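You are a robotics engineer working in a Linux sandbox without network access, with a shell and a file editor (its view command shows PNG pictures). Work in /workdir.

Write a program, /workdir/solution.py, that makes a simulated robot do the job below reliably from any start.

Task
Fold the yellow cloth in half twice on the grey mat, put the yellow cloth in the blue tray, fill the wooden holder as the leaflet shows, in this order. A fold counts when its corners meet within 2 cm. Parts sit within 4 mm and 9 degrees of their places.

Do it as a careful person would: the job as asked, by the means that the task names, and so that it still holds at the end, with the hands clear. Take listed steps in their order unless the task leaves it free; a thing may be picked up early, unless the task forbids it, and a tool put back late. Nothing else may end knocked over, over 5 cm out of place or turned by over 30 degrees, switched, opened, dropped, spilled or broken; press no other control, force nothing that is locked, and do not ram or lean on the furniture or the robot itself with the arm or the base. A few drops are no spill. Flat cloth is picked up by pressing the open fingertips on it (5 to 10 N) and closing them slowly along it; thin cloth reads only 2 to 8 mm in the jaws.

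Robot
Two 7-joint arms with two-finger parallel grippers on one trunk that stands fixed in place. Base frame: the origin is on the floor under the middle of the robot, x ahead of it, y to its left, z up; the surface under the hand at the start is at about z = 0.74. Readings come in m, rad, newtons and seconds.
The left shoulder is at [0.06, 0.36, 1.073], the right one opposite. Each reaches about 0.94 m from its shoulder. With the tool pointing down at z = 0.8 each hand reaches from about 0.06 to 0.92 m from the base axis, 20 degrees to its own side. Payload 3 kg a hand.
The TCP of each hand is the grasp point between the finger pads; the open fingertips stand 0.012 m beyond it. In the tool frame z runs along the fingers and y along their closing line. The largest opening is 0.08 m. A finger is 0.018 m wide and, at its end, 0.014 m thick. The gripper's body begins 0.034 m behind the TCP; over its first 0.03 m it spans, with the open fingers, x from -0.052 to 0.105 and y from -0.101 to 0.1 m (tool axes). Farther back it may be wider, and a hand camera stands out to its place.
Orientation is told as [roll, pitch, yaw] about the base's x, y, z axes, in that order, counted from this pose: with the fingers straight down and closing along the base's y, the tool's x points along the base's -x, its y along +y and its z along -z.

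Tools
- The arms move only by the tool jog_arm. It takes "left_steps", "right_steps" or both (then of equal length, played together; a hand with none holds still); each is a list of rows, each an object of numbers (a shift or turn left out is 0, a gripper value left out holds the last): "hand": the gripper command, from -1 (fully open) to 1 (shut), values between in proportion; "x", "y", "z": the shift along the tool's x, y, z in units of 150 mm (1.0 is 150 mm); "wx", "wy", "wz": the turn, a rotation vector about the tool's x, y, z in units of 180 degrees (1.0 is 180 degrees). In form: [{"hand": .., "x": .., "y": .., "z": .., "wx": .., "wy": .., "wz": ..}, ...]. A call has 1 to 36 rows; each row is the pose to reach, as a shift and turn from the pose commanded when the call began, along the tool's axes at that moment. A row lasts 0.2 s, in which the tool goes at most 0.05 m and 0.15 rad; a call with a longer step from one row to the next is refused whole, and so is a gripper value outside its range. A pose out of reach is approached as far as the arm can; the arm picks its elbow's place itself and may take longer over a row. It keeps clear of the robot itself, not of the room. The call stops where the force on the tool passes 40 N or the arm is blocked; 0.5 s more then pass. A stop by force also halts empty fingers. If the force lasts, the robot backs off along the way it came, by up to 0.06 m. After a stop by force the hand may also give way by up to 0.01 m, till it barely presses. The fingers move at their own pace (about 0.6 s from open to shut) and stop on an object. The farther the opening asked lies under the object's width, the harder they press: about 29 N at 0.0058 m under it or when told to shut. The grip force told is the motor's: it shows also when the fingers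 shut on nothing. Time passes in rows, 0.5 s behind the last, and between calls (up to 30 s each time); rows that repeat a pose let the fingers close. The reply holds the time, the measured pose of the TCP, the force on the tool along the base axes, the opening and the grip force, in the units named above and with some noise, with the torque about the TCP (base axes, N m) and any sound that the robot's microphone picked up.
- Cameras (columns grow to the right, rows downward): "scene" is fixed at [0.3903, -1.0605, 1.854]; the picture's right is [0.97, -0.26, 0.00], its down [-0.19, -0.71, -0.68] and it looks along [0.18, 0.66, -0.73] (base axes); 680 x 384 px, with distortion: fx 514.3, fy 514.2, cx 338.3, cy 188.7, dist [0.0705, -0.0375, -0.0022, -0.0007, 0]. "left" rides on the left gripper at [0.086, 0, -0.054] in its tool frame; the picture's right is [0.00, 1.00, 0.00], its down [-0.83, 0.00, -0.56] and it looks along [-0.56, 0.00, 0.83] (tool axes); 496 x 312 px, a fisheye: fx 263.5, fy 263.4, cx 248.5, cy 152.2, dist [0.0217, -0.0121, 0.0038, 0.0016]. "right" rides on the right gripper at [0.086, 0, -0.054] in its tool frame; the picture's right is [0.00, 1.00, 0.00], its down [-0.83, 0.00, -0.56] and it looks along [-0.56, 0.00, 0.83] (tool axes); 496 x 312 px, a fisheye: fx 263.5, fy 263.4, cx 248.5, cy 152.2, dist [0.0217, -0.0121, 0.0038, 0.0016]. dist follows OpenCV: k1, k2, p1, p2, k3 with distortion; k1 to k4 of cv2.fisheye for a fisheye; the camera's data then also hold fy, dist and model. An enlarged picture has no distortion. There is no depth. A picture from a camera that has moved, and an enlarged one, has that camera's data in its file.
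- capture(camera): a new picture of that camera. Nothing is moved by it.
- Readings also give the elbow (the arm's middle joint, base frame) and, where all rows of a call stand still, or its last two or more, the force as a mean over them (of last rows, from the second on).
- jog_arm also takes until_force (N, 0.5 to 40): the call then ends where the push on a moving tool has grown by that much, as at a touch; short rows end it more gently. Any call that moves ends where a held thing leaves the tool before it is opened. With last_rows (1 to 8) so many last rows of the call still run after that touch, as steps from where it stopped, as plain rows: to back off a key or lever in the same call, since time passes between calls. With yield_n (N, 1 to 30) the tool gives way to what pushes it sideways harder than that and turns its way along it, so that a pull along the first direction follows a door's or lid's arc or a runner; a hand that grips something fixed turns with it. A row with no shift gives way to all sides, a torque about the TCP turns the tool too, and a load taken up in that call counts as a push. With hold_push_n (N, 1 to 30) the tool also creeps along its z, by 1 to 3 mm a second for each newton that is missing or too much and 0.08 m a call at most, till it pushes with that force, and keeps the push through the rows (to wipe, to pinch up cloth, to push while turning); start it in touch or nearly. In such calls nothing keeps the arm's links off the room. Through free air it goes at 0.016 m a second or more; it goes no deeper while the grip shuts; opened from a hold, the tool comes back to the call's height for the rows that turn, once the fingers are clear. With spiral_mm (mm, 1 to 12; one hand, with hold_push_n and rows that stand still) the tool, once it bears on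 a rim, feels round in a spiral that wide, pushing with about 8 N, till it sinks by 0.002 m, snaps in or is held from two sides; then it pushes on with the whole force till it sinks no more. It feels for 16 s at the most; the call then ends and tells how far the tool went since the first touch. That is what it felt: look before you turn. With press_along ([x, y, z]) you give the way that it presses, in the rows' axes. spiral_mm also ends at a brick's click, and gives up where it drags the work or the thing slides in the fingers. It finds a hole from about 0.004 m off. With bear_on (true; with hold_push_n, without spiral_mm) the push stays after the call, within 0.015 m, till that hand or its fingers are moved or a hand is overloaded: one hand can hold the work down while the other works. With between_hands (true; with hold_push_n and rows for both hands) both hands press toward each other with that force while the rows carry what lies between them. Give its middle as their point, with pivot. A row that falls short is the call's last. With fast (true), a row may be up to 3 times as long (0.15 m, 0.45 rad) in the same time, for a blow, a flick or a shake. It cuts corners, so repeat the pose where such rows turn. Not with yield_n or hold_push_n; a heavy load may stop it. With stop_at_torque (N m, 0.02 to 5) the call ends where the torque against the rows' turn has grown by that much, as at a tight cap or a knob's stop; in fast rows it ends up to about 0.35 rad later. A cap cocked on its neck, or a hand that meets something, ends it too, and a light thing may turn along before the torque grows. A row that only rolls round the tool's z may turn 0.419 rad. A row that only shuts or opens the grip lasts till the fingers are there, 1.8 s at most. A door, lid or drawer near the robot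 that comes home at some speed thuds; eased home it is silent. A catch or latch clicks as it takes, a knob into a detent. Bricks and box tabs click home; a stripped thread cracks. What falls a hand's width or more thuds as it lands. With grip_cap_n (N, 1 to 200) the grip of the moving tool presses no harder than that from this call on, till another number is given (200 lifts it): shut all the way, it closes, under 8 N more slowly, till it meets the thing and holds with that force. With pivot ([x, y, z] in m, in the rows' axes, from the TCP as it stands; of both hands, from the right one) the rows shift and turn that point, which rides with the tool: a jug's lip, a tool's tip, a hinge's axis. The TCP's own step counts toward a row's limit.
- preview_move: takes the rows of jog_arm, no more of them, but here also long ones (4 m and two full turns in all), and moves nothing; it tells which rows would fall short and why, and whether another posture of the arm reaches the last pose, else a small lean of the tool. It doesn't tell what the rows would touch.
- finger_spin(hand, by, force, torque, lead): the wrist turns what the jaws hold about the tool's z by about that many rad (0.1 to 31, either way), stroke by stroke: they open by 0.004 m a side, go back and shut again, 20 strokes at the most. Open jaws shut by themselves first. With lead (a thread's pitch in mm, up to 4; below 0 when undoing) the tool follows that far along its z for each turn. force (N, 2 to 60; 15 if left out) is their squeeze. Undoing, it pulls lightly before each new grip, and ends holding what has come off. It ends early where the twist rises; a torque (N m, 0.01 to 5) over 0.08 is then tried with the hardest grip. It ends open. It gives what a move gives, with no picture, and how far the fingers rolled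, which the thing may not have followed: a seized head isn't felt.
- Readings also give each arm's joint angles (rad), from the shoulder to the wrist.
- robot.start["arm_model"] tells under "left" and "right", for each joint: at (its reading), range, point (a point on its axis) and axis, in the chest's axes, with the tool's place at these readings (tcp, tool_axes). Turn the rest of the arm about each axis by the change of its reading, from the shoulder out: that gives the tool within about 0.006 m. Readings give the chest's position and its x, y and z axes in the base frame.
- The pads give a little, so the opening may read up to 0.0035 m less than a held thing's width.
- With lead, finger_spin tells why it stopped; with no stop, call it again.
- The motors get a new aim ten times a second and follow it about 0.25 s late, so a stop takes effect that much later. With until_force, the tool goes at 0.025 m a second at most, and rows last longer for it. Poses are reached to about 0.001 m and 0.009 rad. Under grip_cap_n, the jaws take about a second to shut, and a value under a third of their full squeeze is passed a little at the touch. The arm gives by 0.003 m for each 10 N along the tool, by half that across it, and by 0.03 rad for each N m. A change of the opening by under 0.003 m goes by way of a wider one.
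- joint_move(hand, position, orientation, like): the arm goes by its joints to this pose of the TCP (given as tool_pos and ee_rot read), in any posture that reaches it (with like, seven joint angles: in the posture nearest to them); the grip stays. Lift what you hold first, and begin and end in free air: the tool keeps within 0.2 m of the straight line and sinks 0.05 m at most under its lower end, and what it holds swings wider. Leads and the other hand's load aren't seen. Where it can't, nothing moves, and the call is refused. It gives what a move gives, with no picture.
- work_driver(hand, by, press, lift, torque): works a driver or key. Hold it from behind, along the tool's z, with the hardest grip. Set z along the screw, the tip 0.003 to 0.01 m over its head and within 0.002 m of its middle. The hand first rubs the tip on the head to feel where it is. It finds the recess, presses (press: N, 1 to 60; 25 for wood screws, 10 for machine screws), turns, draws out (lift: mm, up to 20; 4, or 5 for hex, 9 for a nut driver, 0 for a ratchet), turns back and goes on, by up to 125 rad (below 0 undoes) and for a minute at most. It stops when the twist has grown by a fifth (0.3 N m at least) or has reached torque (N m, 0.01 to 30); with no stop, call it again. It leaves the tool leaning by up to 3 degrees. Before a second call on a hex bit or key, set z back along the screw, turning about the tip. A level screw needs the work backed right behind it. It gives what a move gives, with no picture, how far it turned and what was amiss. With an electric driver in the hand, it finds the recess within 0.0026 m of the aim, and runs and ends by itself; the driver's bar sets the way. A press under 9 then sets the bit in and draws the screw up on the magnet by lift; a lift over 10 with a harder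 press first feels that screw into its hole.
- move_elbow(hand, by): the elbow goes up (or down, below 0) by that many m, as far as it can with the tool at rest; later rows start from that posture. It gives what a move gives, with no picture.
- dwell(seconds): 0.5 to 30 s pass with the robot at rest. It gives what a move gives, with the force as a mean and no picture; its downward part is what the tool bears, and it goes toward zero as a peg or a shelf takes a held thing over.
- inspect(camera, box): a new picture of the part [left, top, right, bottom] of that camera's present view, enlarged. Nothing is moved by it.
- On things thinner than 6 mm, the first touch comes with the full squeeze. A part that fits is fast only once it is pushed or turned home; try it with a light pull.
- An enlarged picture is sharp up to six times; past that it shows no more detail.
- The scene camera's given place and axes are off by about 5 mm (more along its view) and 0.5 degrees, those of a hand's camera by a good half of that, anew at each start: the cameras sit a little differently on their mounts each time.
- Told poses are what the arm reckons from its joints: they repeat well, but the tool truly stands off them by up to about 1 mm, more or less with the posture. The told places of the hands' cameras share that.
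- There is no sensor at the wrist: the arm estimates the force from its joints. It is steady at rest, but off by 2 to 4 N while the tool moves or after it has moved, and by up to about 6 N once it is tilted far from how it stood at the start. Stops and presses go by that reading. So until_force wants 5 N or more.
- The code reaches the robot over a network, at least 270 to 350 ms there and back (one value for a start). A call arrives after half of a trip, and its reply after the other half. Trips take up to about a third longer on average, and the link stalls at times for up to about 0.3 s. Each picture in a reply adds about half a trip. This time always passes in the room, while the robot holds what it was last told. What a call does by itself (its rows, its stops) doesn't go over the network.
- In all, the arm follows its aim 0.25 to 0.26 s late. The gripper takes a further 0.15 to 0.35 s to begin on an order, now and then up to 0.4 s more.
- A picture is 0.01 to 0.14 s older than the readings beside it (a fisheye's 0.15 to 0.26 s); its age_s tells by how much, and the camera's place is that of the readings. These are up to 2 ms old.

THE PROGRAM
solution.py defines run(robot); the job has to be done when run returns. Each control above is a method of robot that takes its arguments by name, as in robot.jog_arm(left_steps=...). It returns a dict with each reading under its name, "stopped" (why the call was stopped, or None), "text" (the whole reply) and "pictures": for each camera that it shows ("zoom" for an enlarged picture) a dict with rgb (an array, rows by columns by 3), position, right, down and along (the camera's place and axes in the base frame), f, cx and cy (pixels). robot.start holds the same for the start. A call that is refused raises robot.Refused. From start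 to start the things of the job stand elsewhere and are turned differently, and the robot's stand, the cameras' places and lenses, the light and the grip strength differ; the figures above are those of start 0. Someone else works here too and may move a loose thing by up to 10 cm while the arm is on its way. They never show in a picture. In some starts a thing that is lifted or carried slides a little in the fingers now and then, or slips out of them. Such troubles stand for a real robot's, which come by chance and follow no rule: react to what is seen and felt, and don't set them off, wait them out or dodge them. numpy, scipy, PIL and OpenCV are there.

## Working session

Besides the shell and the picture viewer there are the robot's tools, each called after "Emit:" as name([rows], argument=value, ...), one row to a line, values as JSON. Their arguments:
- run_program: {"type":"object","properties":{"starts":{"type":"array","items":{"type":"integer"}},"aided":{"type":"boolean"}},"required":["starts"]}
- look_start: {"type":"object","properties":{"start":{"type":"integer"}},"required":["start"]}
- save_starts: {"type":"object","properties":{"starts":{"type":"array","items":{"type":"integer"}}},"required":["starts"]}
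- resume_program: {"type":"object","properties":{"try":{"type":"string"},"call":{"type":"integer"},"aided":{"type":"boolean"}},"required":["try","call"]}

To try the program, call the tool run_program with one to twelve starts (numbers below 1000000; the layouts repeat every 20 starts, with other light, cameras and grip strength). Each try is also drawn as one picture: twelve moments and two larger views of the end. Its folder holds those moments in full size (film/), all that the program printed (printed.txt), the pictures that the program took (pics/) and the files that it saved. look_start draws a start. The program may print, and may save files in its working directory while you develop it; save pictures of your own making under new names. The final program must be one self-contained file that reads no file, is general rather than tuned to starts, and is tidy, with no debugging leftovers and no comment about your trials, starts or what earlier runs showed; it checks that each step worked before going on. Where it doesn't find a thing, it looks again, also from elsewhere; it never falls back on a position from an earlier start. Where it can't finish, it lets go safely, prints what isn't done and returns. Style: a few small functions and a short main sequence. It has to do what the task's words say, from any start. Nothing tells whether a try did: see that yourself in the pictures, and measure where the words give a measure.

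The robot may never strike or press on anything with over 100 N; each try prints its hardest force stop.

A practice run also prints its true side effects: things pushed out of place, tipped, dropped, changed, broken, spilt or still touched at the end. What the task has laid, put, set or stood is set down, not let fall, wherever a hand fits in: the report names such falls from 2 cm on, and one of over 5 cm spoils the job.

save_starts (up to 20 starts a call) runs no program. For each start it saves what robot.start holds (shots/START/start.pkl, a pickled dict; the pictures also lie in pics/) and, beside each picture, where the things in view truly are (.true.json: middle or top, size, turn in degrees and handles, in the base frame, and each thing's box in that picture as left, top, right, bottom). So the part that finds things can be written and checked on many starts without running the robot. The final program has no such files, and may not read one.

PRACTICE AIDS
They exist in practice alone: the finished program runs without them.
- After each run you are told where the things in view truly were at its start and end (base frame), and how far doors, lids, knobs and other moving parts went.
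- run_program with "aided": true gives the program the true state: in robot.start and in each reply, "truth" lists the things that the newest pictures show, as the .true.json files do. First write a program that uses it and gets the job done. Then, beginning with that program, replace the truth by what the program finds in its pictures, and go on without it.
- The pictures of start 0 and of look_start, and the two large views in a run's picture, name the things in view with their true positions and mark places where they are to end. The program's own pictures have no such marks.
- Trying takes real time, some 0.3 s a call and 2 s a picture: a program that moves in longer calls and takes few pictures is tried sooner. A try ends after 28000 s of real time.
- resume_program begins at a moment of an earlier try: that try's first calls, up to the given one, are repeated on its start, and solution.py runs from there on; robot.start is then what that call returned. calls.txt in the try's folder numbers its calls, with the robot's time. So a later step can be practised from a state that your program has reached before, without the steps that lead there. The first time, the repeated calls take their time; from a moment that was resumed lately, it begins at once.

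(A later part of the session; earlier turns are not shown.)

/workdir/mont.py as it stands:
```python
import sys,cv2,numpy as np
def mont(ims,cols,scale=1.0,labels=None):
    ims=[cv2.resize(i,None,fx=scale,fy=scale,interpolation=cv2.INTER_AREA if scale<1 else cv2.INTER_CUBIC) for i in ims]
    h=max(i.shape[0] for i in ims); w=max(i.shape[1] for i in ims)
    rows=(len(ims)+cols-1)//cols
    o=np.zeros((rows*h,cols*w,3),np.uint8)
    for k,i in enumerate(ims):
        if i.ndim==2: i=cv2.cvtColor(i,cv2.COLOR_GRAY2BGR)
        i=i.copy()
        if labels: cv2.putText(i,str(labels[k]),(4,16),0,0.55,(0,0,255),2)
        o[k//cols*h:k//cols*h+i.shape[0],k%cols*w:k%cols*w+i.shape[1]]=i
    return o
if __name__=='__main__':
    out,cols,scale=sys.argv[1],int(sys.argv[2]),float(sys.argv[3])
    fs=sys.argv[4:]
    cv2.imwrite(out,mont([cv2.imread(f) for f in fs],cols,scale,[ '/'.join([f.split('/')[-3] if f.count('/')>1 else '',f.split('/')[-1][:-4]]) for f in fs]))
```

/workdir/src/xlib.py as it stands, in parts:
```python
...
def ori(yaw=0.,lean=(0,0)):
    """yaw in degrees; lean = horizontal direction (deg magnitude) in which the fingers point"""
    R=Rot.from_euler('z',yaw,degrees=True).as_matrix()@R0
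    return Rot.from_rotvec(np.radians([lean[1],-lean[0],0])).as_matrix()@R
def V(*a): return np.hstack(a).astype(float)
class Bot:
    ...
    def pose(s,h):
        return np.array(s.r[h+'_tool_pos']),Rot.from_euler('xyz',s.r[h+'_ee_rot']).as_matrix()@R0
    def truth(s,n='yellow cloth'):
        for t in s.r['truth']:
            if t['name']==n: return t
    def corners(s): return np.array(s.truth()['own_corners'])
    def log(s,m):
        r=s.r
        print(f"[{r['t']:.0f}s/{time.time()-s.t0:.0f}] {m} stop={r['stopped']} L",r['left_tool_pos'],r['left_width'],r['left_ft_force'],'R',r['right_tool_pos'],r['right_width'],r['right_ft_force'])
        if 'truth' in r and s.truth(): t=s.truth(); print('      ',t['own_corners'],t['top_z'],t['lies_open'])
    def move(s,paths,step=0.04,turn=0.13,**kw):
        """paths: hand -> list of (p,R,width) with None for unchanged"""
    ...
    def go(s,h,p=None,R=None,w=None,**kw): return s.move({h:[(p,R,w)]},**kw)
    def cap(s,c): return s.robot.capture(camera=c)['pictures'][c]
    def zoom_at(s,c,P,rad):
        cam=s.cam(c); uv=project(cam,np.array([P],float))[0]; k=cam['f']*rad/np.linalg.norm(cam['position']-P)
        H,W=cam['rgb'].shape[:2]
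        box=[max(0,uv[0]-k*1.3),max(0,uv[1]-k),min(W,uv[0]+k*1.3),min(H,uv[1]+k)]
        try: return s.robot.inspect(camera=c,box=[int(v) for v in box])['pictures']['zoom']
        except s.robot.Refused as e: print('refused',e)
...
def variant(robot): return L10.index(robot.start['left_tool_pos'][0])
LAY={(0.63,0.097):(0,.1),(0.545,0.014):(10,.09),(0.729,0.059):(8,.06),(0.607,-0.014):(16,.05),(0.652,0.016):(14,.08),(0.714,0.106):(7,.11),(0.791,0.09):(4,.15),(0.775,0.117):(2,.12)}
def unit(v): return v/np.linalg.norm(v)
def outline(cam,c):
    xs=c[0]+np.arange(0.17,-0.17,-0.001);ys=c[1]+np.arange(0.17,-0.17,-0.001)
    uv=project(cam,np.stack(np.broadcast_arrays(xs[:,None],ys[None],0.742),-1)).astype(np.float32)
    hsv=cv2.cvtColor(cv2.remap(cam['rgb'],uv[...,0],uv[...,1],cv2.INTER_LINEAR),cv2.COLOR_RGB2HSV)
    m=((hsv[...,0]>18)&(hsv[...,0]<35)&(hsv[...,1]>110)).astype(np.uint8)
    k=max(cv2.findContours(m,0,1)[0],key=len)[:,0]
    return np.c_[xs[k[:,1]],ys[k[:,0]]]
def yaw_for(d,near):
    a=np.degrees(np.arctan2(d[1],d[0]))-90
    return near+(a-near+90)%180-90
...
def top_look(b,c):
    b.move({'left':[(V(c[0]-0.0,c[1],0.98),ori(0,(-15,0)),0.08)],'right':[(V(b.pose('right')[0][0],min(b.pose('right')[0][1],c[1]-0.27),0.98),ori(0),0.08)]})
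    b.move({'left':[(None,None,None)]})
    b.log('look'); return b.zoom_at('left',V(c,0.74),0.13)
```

View /workdir/v/a.png

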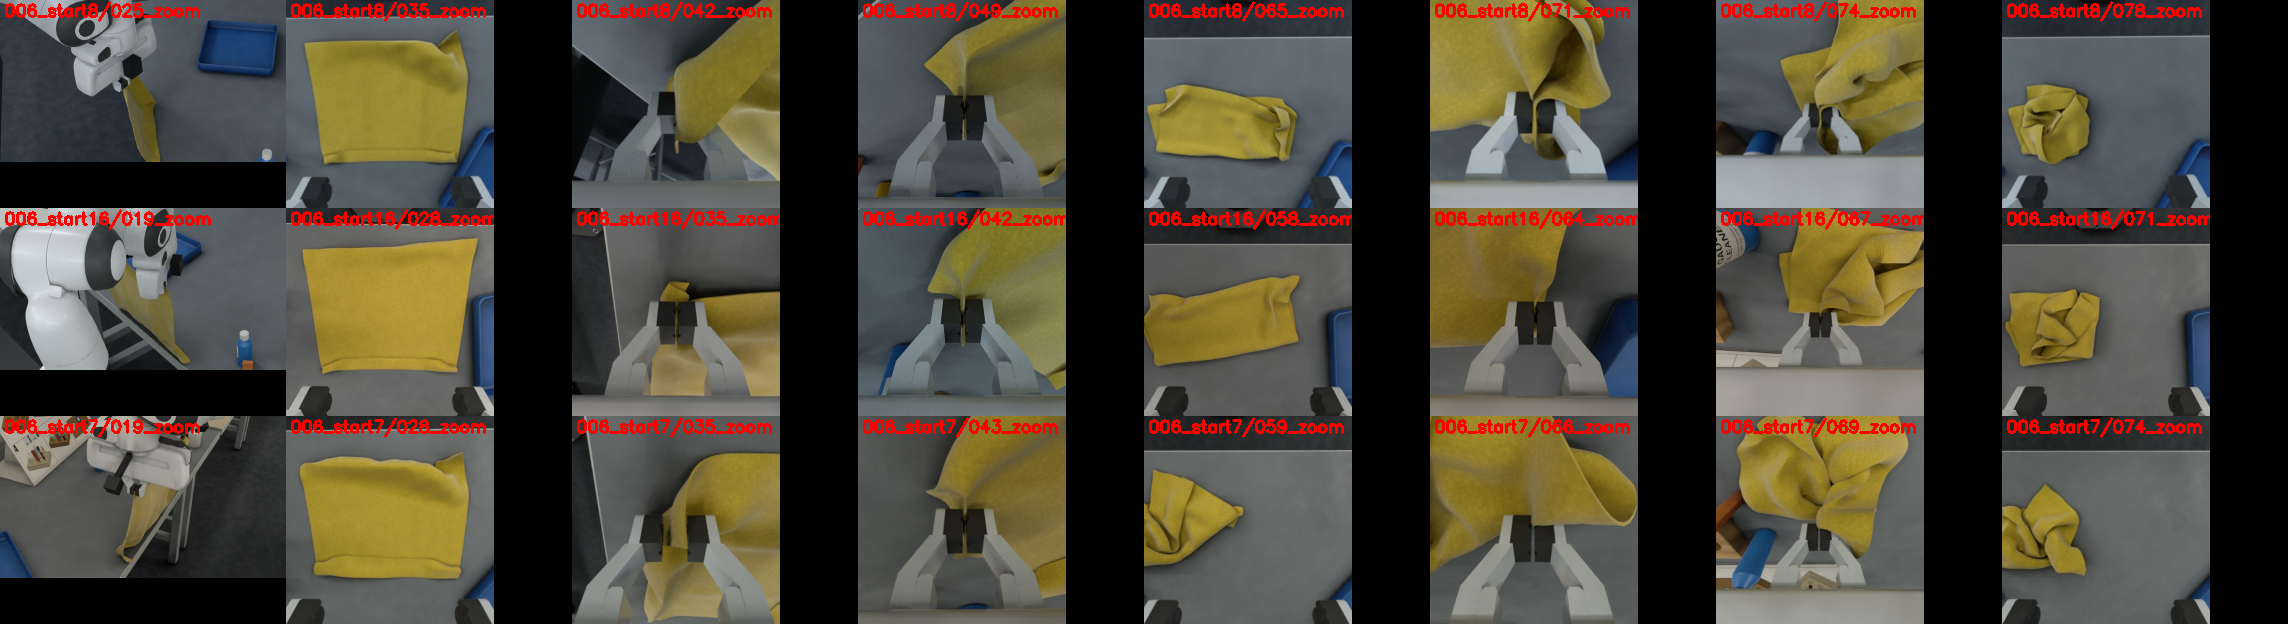

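View /workdir/v/b.png

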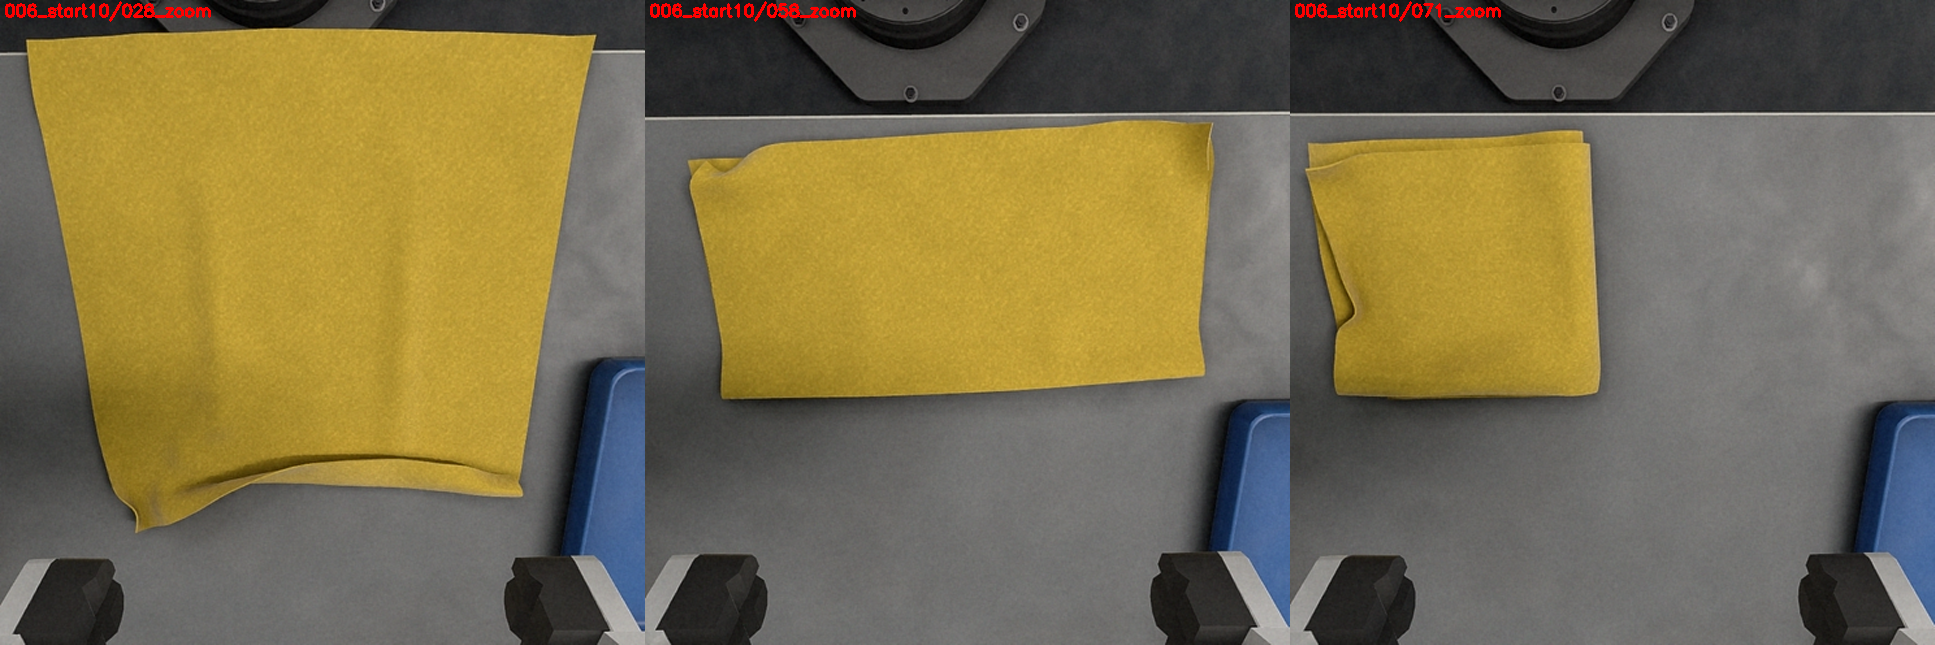

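```bash
cd /workdir; sed 's/stopped in row.*as the tool got/UF/' runs/006_start16/log.txt | grep -v '^STOP' | sed -n '19,60p' | cut -c1-200; cat runs/006_start16/calls.txt | sed -n '22,36p' | tr '\n' ';'
```

```text
       [[0.463, 0.193, 0.741], [0.496, -0.098, 0.741], [0.693, -0.097, 0.746], [0.69, 0.187, 0.743]] 0.756 0.81
EDGE 0.29286515668477875
PINCH left 0.035 0.0017
[73s/152] pinched stop=None L [0.4769, 0.1834, 0.7723] 0.0017 [0.1, 0.4, -0.1] R [0.6899, -0.2197, 0.9795] 0.08 [-0.2, -1.4, -0.6]
       [[0.484, 0.191, 0.746], [0.496, -0.098, 0.741], [0.692, -0.097, 0.746], [0.684, 0.189, 0.743]] 0.772 0.8
PINCH right 0.04 0.0027
[87s/188] pinched stop=None L [0.4768, 0.1832, 0.7722] 0.0017 [-1.1, -1.5, 1.8] R [0.5051, -0.0872, 0.7721] 0.0027 [-1.7, -0.5, -0.9]
       [[0.481, 0.194, 0.741], [0.504, -0.089, 0.741], [0.683, -0.102, 0.745], [0.675, 0.183, 0.743]] 0.771 0.76
[92s/200] hang stop=None L [0.4, 0.1552, 0.9997] 0.0017 [-0.3, 0.2, 0.7] R [0.3995, -0.0537, 0.9996] 0.0027 [-1.5, -1.1, -0.8]
       [[0.392, 0.172, 0.966], [0.377, -0.071, 0.961], [0.413, -0.131, 0.813], [0.403, 0.143, 0.766]] 0.999 0.22
[94s/206] stretch stop=None L [0.3998, 0.1844, 0.9999] 0.0017 [0.2, -1.3, 0.5] R [0.4004, -0.0853, 1.0006] 0.0027 [-0.5, -0.3, 0.1]
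       [[0.395, 0.195, 0.961], [0.378, -0.09, 0.952], [0.43, -0.137, 0.807], [0.413, 0.145, 0.766]] 0.999 0.16
W 0.2697
[98s/216] dragged stop=None L [0.6047, 0.1804, 0.9052] 0.0017 [-0.5, 0.3, 0.3] R [0.6049, -0.0782, 0.9041] 0.0027 [-1.8, 0.4, 0.6]
       [[0.601, 0.194, 0.87], [0.582, -0.087, 0.858], [0.542, -0.144, 0.741], [0.474, 0.137, 0.741]] 0.904 0.44
EDGE 0.2891107054399751
[104s/233] fold1 stop=None L [0.4892, 0.1234, 0.7575] 0.0017 [2.3, -0.4, 1.8] R [0.5493, -0.1254, 0.7589] 0.0027 [-0.8, -1.1, 0.7]
       [[0.493, 0.139, 0.741], [0.543, -0.129, 0.741], [0.565, -0.162, 0.741], [0.494, 0.12, 0.741]] 0.761 0.45
[106s/239] open stop=None L [0.4895, 0.1238, 0.7572] 0.0396 [-0.5, 0.0, -0.4] R [0.5499, -0.1253, 0.7587] 0.0396 [-0.8, -0.6, -0.2]
       [[0.496, 0.142, 0.741], [0.541, -0.131, 0.741], [0.565, -0.162, 0.741], [0.494, 0.12, 0.741]] 0.759 0.46
[112s/246] look stop=None L [0.5601, 0.0494, 0.9811] 0.0797 [-0.3, -1.1, -1.6] R [0.55, -0.2197, 0.9803] 0.0797 [-0.3, -0.4, -0.9]
       [[0.493, 0.143, 0.741], [0.541, -0.131, 0.741], [0.565, -0.162, 0.741], [0.494, 0.12, 0.741]] 0.76 0.46
FOLD1 [-0.001  0.023] [-0.024  0.031]
PINCH left 0.045 0.0018
[122s/265] pinched stop=None L [0.5522, 0.142, 0.771] 0.0018 [0.8, 0.0, -0.6] R [0.5506, -0.2195, 0.9799] 0.0797 [0.3, -1.8, -0.8]
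       [[0.487, 0.155, 0.742], [0.539, -0.13, 0.741], [0.566, -0.15, 0.741], [0.491, 0.131, 0.741]] 0.767 0.47
[128s/283] fold2 stop=None L [0.6002, -0.0911, 0.8069] 0.0018 [1.2, 0.1, 1.9] R [0.5505, -0.2196, 0.98] 0.0797 [-2.1, -1.3, -0.1]
       [[0.598, -0.013, 0.772], [0.539, -0.13, 0.741], [0.566, -0.151, 0.741], [0.541, 0.032, 0.755]] 0.802 0.28
[133s/291] look stop=None L [0.5601, 0.0509, 0.9796] 0.08 [-0.9, -0.9, -0.9] R [0.5506, -0.2202, 0.9798] 0.0797 [-1.9, -0.2, -0.8]
       [[0.598, -0.008, 0.76], [0.539, -0.13, 0.741], [0.566, -0.15, 0.741], [0.54, 0.035, 0.756]] 0.781 0.28
FOLD2 [-0.026  0.185  0.015] [0.032 0.142 0.019] [-0.027  0.02   0.   ]
22 61.3 s jog_arm;23 63.3 s jog_arm;24 71.5 s jog_arm;25 72.9 s jog_arm;26 73.2 s inspect;27 76.1 s jog_arm;28 78.0 s jog_arm;29 85.8 s jog_arm;30 87.2 s jog_arm;31 87.5 s inspect;32 91.5 s jog_arm;33 93.9 s jog_arm;34 97.9 s jog_arm;35 98.2 s capture;36 98.7 s capture;
```

```bash
cd /workdir; sed -n '36,48p' runs/006_start10/calls.txt | tr '\n' ';'; cat > src/e4.py <<'E'
def run(robot):
    b=Bot(robot); b.r=robot.dwell(seconds=0.5); b.log('start')
    def z(): robot.inspect(camera='left',box=[150,90,350,250])
    b.go('right',V(0.45,-0.4,1.05))
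    for i,yaw in ((0,-70),(1,0)):
        c=b.corners()[i]; d=unit(V(1,-1 if i==0 else 1))
        b.move({'left':[(V(c[:2],0.9),ori(yaw),0.08),(V(c[:2]+d*.015,0.785),ori(yaw),0.08)]}); z()
        b.r=robot.dwell(seconds=8); b.log('dwell'); 
        b.move({'left':[(V(c[:2]+d*.045,0.80),None,0.0)]*2+[(V(c[:2]+d*.045,0.761),None,0.0),(V(c[:2]+d*.0,0.760),None,0.0)]},step=.008); b.log('wiped'); z()
        b.go('left',V(c[:2]+d*.0,0.745),until_force=8,step=.003); b.log('pressed')
        b.move({'left':[(V(c[:2],0.785),None,0.0),(V(c[:2]+d*.015,0.785),None,0.08),(None,None,None)]},step=.01); b.log('after'); z()
E
cat src/xlib.py src/e4.py > solution.py
```

```text
36 102.2 s capture;37 106.7 s jog_arm;38 107.0 s inspect;39 110.3 s jog_arm;40 112.3 s jog_arm;41 116.9 s jog_arm;42 117.9 s jog_arm;43 118.2 s inspect;44 120.7 s jog_arm;45 122.9 s jog_arm;46 132.1 s jog_arm;47 133.5 s jog_arm;48 133.8 s inspect;
```

Emit:
resume_program(try="006_start10", call=43, aided=true)

```text
start 10: the program ran to its end; ended at 165 s after 18 calls; force stops 1, the hardest at 40 N; side effects: none; picture: runs/007_start10/film.png
truly, at the start (base frame, m): yellow cloth middle [0.545, 0.014, 0.757], its own corners [[0.543, 0.035, 0.741], [0.598, 0.002, 0.741], [0.456, -0.066, 0.741], [0.435, 0.106, 0.741]], 31% lying open; grey mat top [0.73, 0.045, 0.74], turned -90.0 degrees; cloth tray top [0.653, 0.371, 0.744], turned -89.0 degrees; finger cot jar middle [0.489, -0.409, 0.769], turned -170.0 degrees; cleaner bottle middle [0.465, -0.264, 0.79], turned -43.0 degrees; oil bottle middle [0.421, -0.466, 0.787], turned 9.0 degrees; dusting brush middle [0.538, -0.341, 0.787], turned -114.0 degrees; deburring stone middle [0.567, -0.164, 0.777], turned -81.0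 degrees; wooden holder middle [0.655, -0.285, 0.754], turned -90.0 degrees
truly, at the end (base frame, m): yellow cloth middle [0.463, 0.084, 0.743], its own corners [[0.383, 0.223, 0.752], [0.4, -0.051, 0.744], [0.402, -0.066, 0.741], [0.393, 0.227, 0.741]], 50% lying open; grey mat top [0.73, 0.045, 0.74], turned -90.0 degrees; cloth tray top [0.653, 0.371, 0.744], turned -89.0 degrees; finger cot jar middle [0.489, -0.409, 0.769], turned -170.0 degrees; cleaner bottle middle [0.465, -0.264, 0.79], turned -43.0 degrees; oil bottle middle [0.421, -0.466, 0.787], turned 9.0 degrees; dusting brush middle [0.538, -0.341, 0.787], turned -114.0 degrees; deburring stone middle [0.567, -0.164, 0.777], turned -81.0 degrees; wooden holder middle [0.655, -0.285, 0.754], turned -90.0 degrees
```

```bash
cd /workdir; d=$(ls -d runs/* | tail -1); echo $d; sed 's/stopped in row.*as the tool got/UF/' $d/log.txt | cut -c1-130; ls $d/pics/*.png | wc -l; python3 mont.py v/a.png 3 1 $(ls $d/pics/*zoom.png | tail -6)
```

```text
runs/007_start10
[120s/1] start stop=None L [0.5093, 0.0895, 0.9802] 0.0799 [-1.3, 0.6, -0.6] R [0.4142, -0.18, 0.9799] 0.0799 [-0.7, -1.7, -0.2]
       [[0.389, 0.218, 0.762], [0.404, -0.049, 0.755], [0.402, -0.066, 0.741], [0.393, 0.227, 0.741]] 0.762 0.5
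[134s/13] dwell stop=None L [0.4005, 0.2076, 0.7849] 0.0799 [0.0, 0.3, 0.2] R [0.4489, -0.4001, 1.0509] 0.0799 [0.0, -1.6, -0.7]
       [[0.389, 0.218, 0.762], [0.404, -0.049, 0.755], [0.402, -0.066, 0.741], [0.393, 0.227, 0.741]] 0.762 0.5
[139s/20] wiped stop=None L [0.3889, 0.2177, 0.7607] 0.0 [1.5, -0.1, -0.7] R [0.4489, -0.3998, 1.0509] 0.0799 [-0.6, -0.7, -1.8]
       [[0.383, 0.223, 0.747], [0.404, -0.049, 0.755], [0.402, -0.066, 0.741], [0.393, 0.227, 0.741]] 0.758 0.5
STOP UF
[141s/27] pressed stop=UF L [0.3891, 0.218, 0.7546] 0.0 [-1.1, 1.6, 4.4] R [0.4489, -0.3997, 1.051] 0.0799 [0.3, -0.5, -1.2]
       [[0.383, 0.224, 0.741], [0.404, -0.049, 0.755], [0.402, -0.066, 0.741], [0.393, 0.227, 0.74]] 0.758 0.5
[143s/31] after stop=None L [0.3994, 0.2078, 0.7841] 0.0799 [-0.4, 2.9, -0.3] R [0.4487, -0.3999, 1.051] 0.0799 [0.2, -0.2, -0.5]
       [[0.383, 0.223, 0.753], [0.404, -0.049, 0.755], [0.402, -0.066, 0.741], [0.393, 0.227, 0.741]] 0.758 0.5
[156s/42] dwell stop=None L [0.4141, -0.0385, 0.7847] 0.0799 [-0.4, 0.1, -0.3] R [0.4488, -0.3998, 1.051] 0.0799 [0.8, -1.2, -1.6]
       [[0.383, 0.223, 0.753], [0.404, -0.049, 0.755], [0.402, -0.066, 0.741], [0.393, 0.227, 0.741]] 0.758 0.5
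[160s/48] wiped stop=None L [0.4042, -0.0492, 0.7609] 0.0 [0.7, 1.6, 0.0] R [0.4489, -0.3997, 1.051] 0.0799 [0.2, -2.2, -0.6]
       [[0.383, 0.223, 0.752], [0.4, -0.051, 0.743], [0.402, -0.066, 0.741], [0.393, 0.227, 0.741]] 0.756 0.5
STOP UF
[162s/54] pressed stop=UF L [0.404, -0.0491, 0.7556] 0.0 [0.1, 0.8, 2.7] R [0.4488, -0.3997, 1.051] 0.0799 [0.7, -1.7, 0.0]
       [[0.383, 0.223, 0.752], [0.4, -0.051, 0.741], [0.402, -0.066, 0.741], [0.393, 0.227, 0.741]] 0.756 0.5
[164s/57] after stop=None L [0.4152, -0.0384, 0.7847] 0.0799 [0.0, 0.7, 0.3] R [0.4489, -0.3997, 1.051] 0.0799 [0.7, -2.2, 0.1]
       [[0.383, 0.223, 0.752], [0.4, -0.051, 0.744], [0.402, -0.066, 0.741], [0.393, 0.227, 0.741]] 0.756 0.5
7
```

View /workdir/v/a.png

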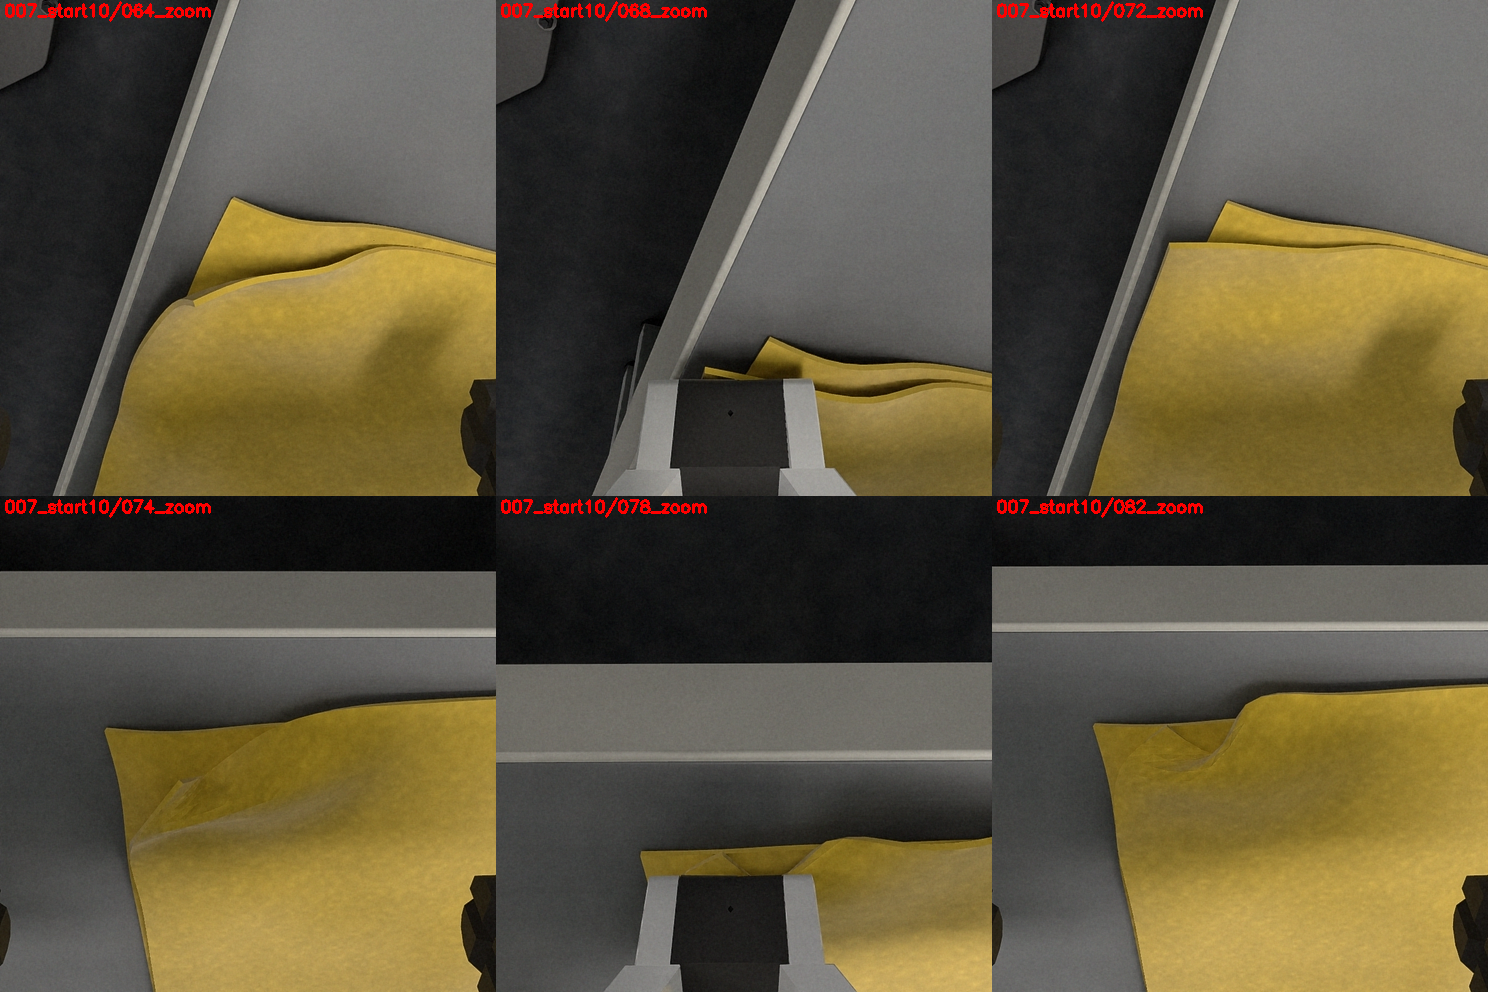

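```bash
cd /workdir
cat > src/e5.py <<'E'
# mode: 1 inner finger still, 0 symmetric, -1 outer still ; lean factor ; w ; inset ; carry
VAR=[(1,1,.035,.035,'open'),(-1,1,.035,.035,'spine'),(0,1,.035,.02,'open'),(1,0,.035,.05,'spine'),(1,1,.026,.035,'apex'),(1,1,.045,.05,'corner'),(-1,1,.026,.02,'open'),(0,1.6,.035,.035,'spine')]
def epinch(b,h,tip,d,near,w,mode,leanf,layers=1,gap=0.005,push=6,shot=True):
    lean=np.degrees(0.002*layers/(w+.014))*leanf
    R=ori(yaw_for(d,near),d*lean); g=tip+d*(w/2-gap); z=0.752+0.001*layers
    b.move({h:[(V(g,0.84),R,w),(V(g,z+0.008),R,w)]})
    b.go(h,V(g,z-0.01),R,until_force=6,step=0.003)
    p=b.pose(h)[0]; m=mode if mode else 0.1
    b.move({h:[(p+V(d*m*(w-x)/2,0),R,x) for x in list(np.linspace(w,0,9))[1:]]+[(None,None,0)]*2},hold_push_n=push)
    if shot: b.zoom_at(h,b.pose(h)[0]-V(0,0,.01),0.05)
    p2=b.pose(h)[0]; b.go(h,p2+V(0,0,.012),ori(yaw_for(d,near)),step=0.01)
    print('PINCH',h,w,b.r[h+'_width'],'z',p[2],p2[2]); b.log('pinched')
    return b.r[h+'_width']>0.0006
def run(robot):
    b=Bot(robot); b.log('start'); v=VAR[variant(robot)]; print('VAR',v); mode,leanf,pw,inset,carry=v
    cen=np.array(b.truth()['centre'][:2]); lay,yc=LAY[tuple(cen)]
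    x0=b.truth('grey mat')['top'][0]-0.34; tray=b.truth('cloth tray')
    O=outline(robot.start['pictures']['left'],cen); C=b.corners()[:,:2]
    e=unit(C[3]-C[2]); n=V(e[1],-e[0]); off=V(.007,-.014)
    def two(pts,w,RL=None,RR=None,**kw):
        return b.move({'left':[(V(x,yc+w/2,z),RL,None) for x,z in pts],'right':[(V(x,yc-w/2,z),RR,None) for x,z in pts]},**kw)
    for k in range(3):
        if epinch(b,'left',b.corners()[3,:2]-e*.01,n,-90,.04,mode,leanf,shot=False): break
    b.go('left',b.pose('left')[0]+V(e*.04,0.01),ori(-90))
    for k in range(3):
        if epinch(b,'right',b.corners()[2,:2]+off,unit(.5*n+e),-45,.04,mode,leanf,shot=False): break
    two([(x0+.12,1.1),(x0-0.04,1.1)],0.19,ori(-90),ori(-50),step=0.03); b.log('hang')
    two([(x0-0.04,1.1)],0.285,until_force=5,step=.004); b.log('stretch')
    w=b.pose('left')[0][1]-b.pose('right')[0][1]-0.008; print('W',w+.008)
    two([(x0-0.04,0.92),(x0+0.19,0.92),(x0+.27,0.775)],w,step=0.02); b.log('laid')
    b.move({h:[(None,None,0.04)]*2+[(b.pose(h)[0]+V(0,0,.12),None,None)] for h in('left','right')})
    top_look(b,V(x0+.15,yc))
    C=b.corners()[:,:2]; e=unit(C[0]-C[1]); n=V(e[1],-e[0]); L=np.linalg.norm(C[0]-C[1]); print('EDGE',L,C[:2,0]-x0)
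    b.go('right',V(C[1]-e*.1,.95),ori(90))
    for h,i,s in (('left',0,1),('right',1,-1)):
        for k in range(3):
            if epinch(b,h,b.corners()[i,:2]-e*s*inset,n,-90*s,pw,mode,leanf): break
    w=L-2*inset-.002
    two([(x0+.14,1.08),(x0-0.04,1.08)],w,ori(-90),ori(90),step=0.03); b.log('hang')
    two([(x0-0.04,0.92),(x0+0.19,0.92)],w,step=0.02); b.log('dragged')
    b.cap('left')
    C=b.corners()[:,:2]; e=unit(C[3]-C[2]); n=V(e[1],-e[0]); m=(C[3]+C[2])/2; print('EDGE',np.linalg.norm(C[3]-C[2]),C[2:,0]-x0)
    g=pw-.005
    prof=[(.17,.11),(.12,.105),(g+.04,.06),(g+.005,.02),(g-.002,.008)]
    b.move({h:[(V(m+n*a+s*e*w/2,0.752+z),None,None) for a,z in prof] for h,s in(('left',1),('right',-1))},step=0.015); b.log('fold1')
    b.move({h:[(b.pose(h)[0]+V(-n*x/2,x*.1),None,x) for x in(.01,.02,.03,.04,.05,.06,.06)]+[(b.pose(h)[0]+V(-n*.03,.12),None,None)] for h in('left','right')},step=.02)
    top_look(b,V(x0+.12,yc))
    C=b.corners(); print('FOLD1',C[0]-C[3],C[1]-C[2]); C=C[:,:2]
    tip=(C[3]+C[0])/2+n*0.06; tgt=(C[2]+C[1])/2+n*.06
    L=np.linalg.norm(tgt-tip)
    epinch(b,'left',tip+e*abs((C[3]-C[0])@e)/2,-e,0,pw+.005,mode,leanf,2)
    g=pw
    prof=[(L-.05,.05),(L-.09,.09),(L/2,.11),(.10,.095),(g+.03,.06),(g+.005,.03),(g-.005,.014)]
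    b.move({'left':[(V(tgt+e*a,0.752+z),None,None) for a,z in prof]},step=0.015); b.log('fold2')
    b.move({'left':[(b.pose('left')[0]+V(-e*x/2,x*.1),None,x) for x in(.01,.02,.03,.04,.05,.06,.06)]+[(b.pose('left')[0]+V(-e*.03,.12),None,None)]},step=.02)
    top_look(b,V(x0+.12,yc-.06))
    C=b.corners(); print('FOLD2',C[3]-C[2],C[0]-C[2],C[1]-C[2],b.truth()['top_z'],b.truth()['lies_open']); C=C[:,:2]
    c=n*(C@n).mean()+e*(C@e).min()
    tip,d={'open':(c+n*.05,e),'spine':(c+n*.07+e*.145,-e),'apex':(c+n*.14+e*.14,unit(-e-n)),'corner':(c,unit(e+n))}[carry]
    epinch(b,'left',tip,d,0,0.05,mode,leanf,3,gap=.008)
    ln=0.145 if carry in('open','spine') else 0.2; ln-=.04
    p=b.pose('left')[0][:2]; T=np.array(tray['top'][:2]); far=T+d*(ln+.04)/2
    b.move({'left':[(V(p+d*ln*.3,.752+ln*.7),None,None),(V(p+d*ln*.8,.752+ln),None,None),(V(p+d*ln*.8,.81+ln),None,None),(V(far+d*.01,.81+ln),None,None)]},step=.015); b.log('carried')
    b.zoom_at('scene',V(far,.85),0.12)
    b.move({'left':[(V(far+d*.01,.765+ln),None,None),(V(far-d*.05,.756+ln-.025),None,None),(V(far-d*ln*.8,.756+ln*.4),None,None),(V(far-d*ln,.768),None,None)]},step=.012); b.log('laid')
    b.move({'left':[(b.pose('left')[0]+V(-d*x/4,x*.2),None,x) for x in(.01,.02,.03,.04,.05,.06,.06)]+[(b.pose('left')[0]+V(-d*.02,.12),None,None)]},step=.02)
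    top_look(b,T)
    C=b.corners(); print('FOLD3',C[3]-C[2],C[0]-C[2],C[1]-C[2],b.truth()['top_z'],b.truth()['lies_open'])
E
python3 - <<'E'
exec(open('/workdir/src/xlib.py').read())
print=builtins.print
print(ori(0,(10,0))[:,2],ori(0,(0,10))[:,2])
E
cat src/xlib.py src/e5.py > solution.py
```

```text
[ 0.1736  0.     -0.9848] [ 0.      0.1736 -0.9848]
```

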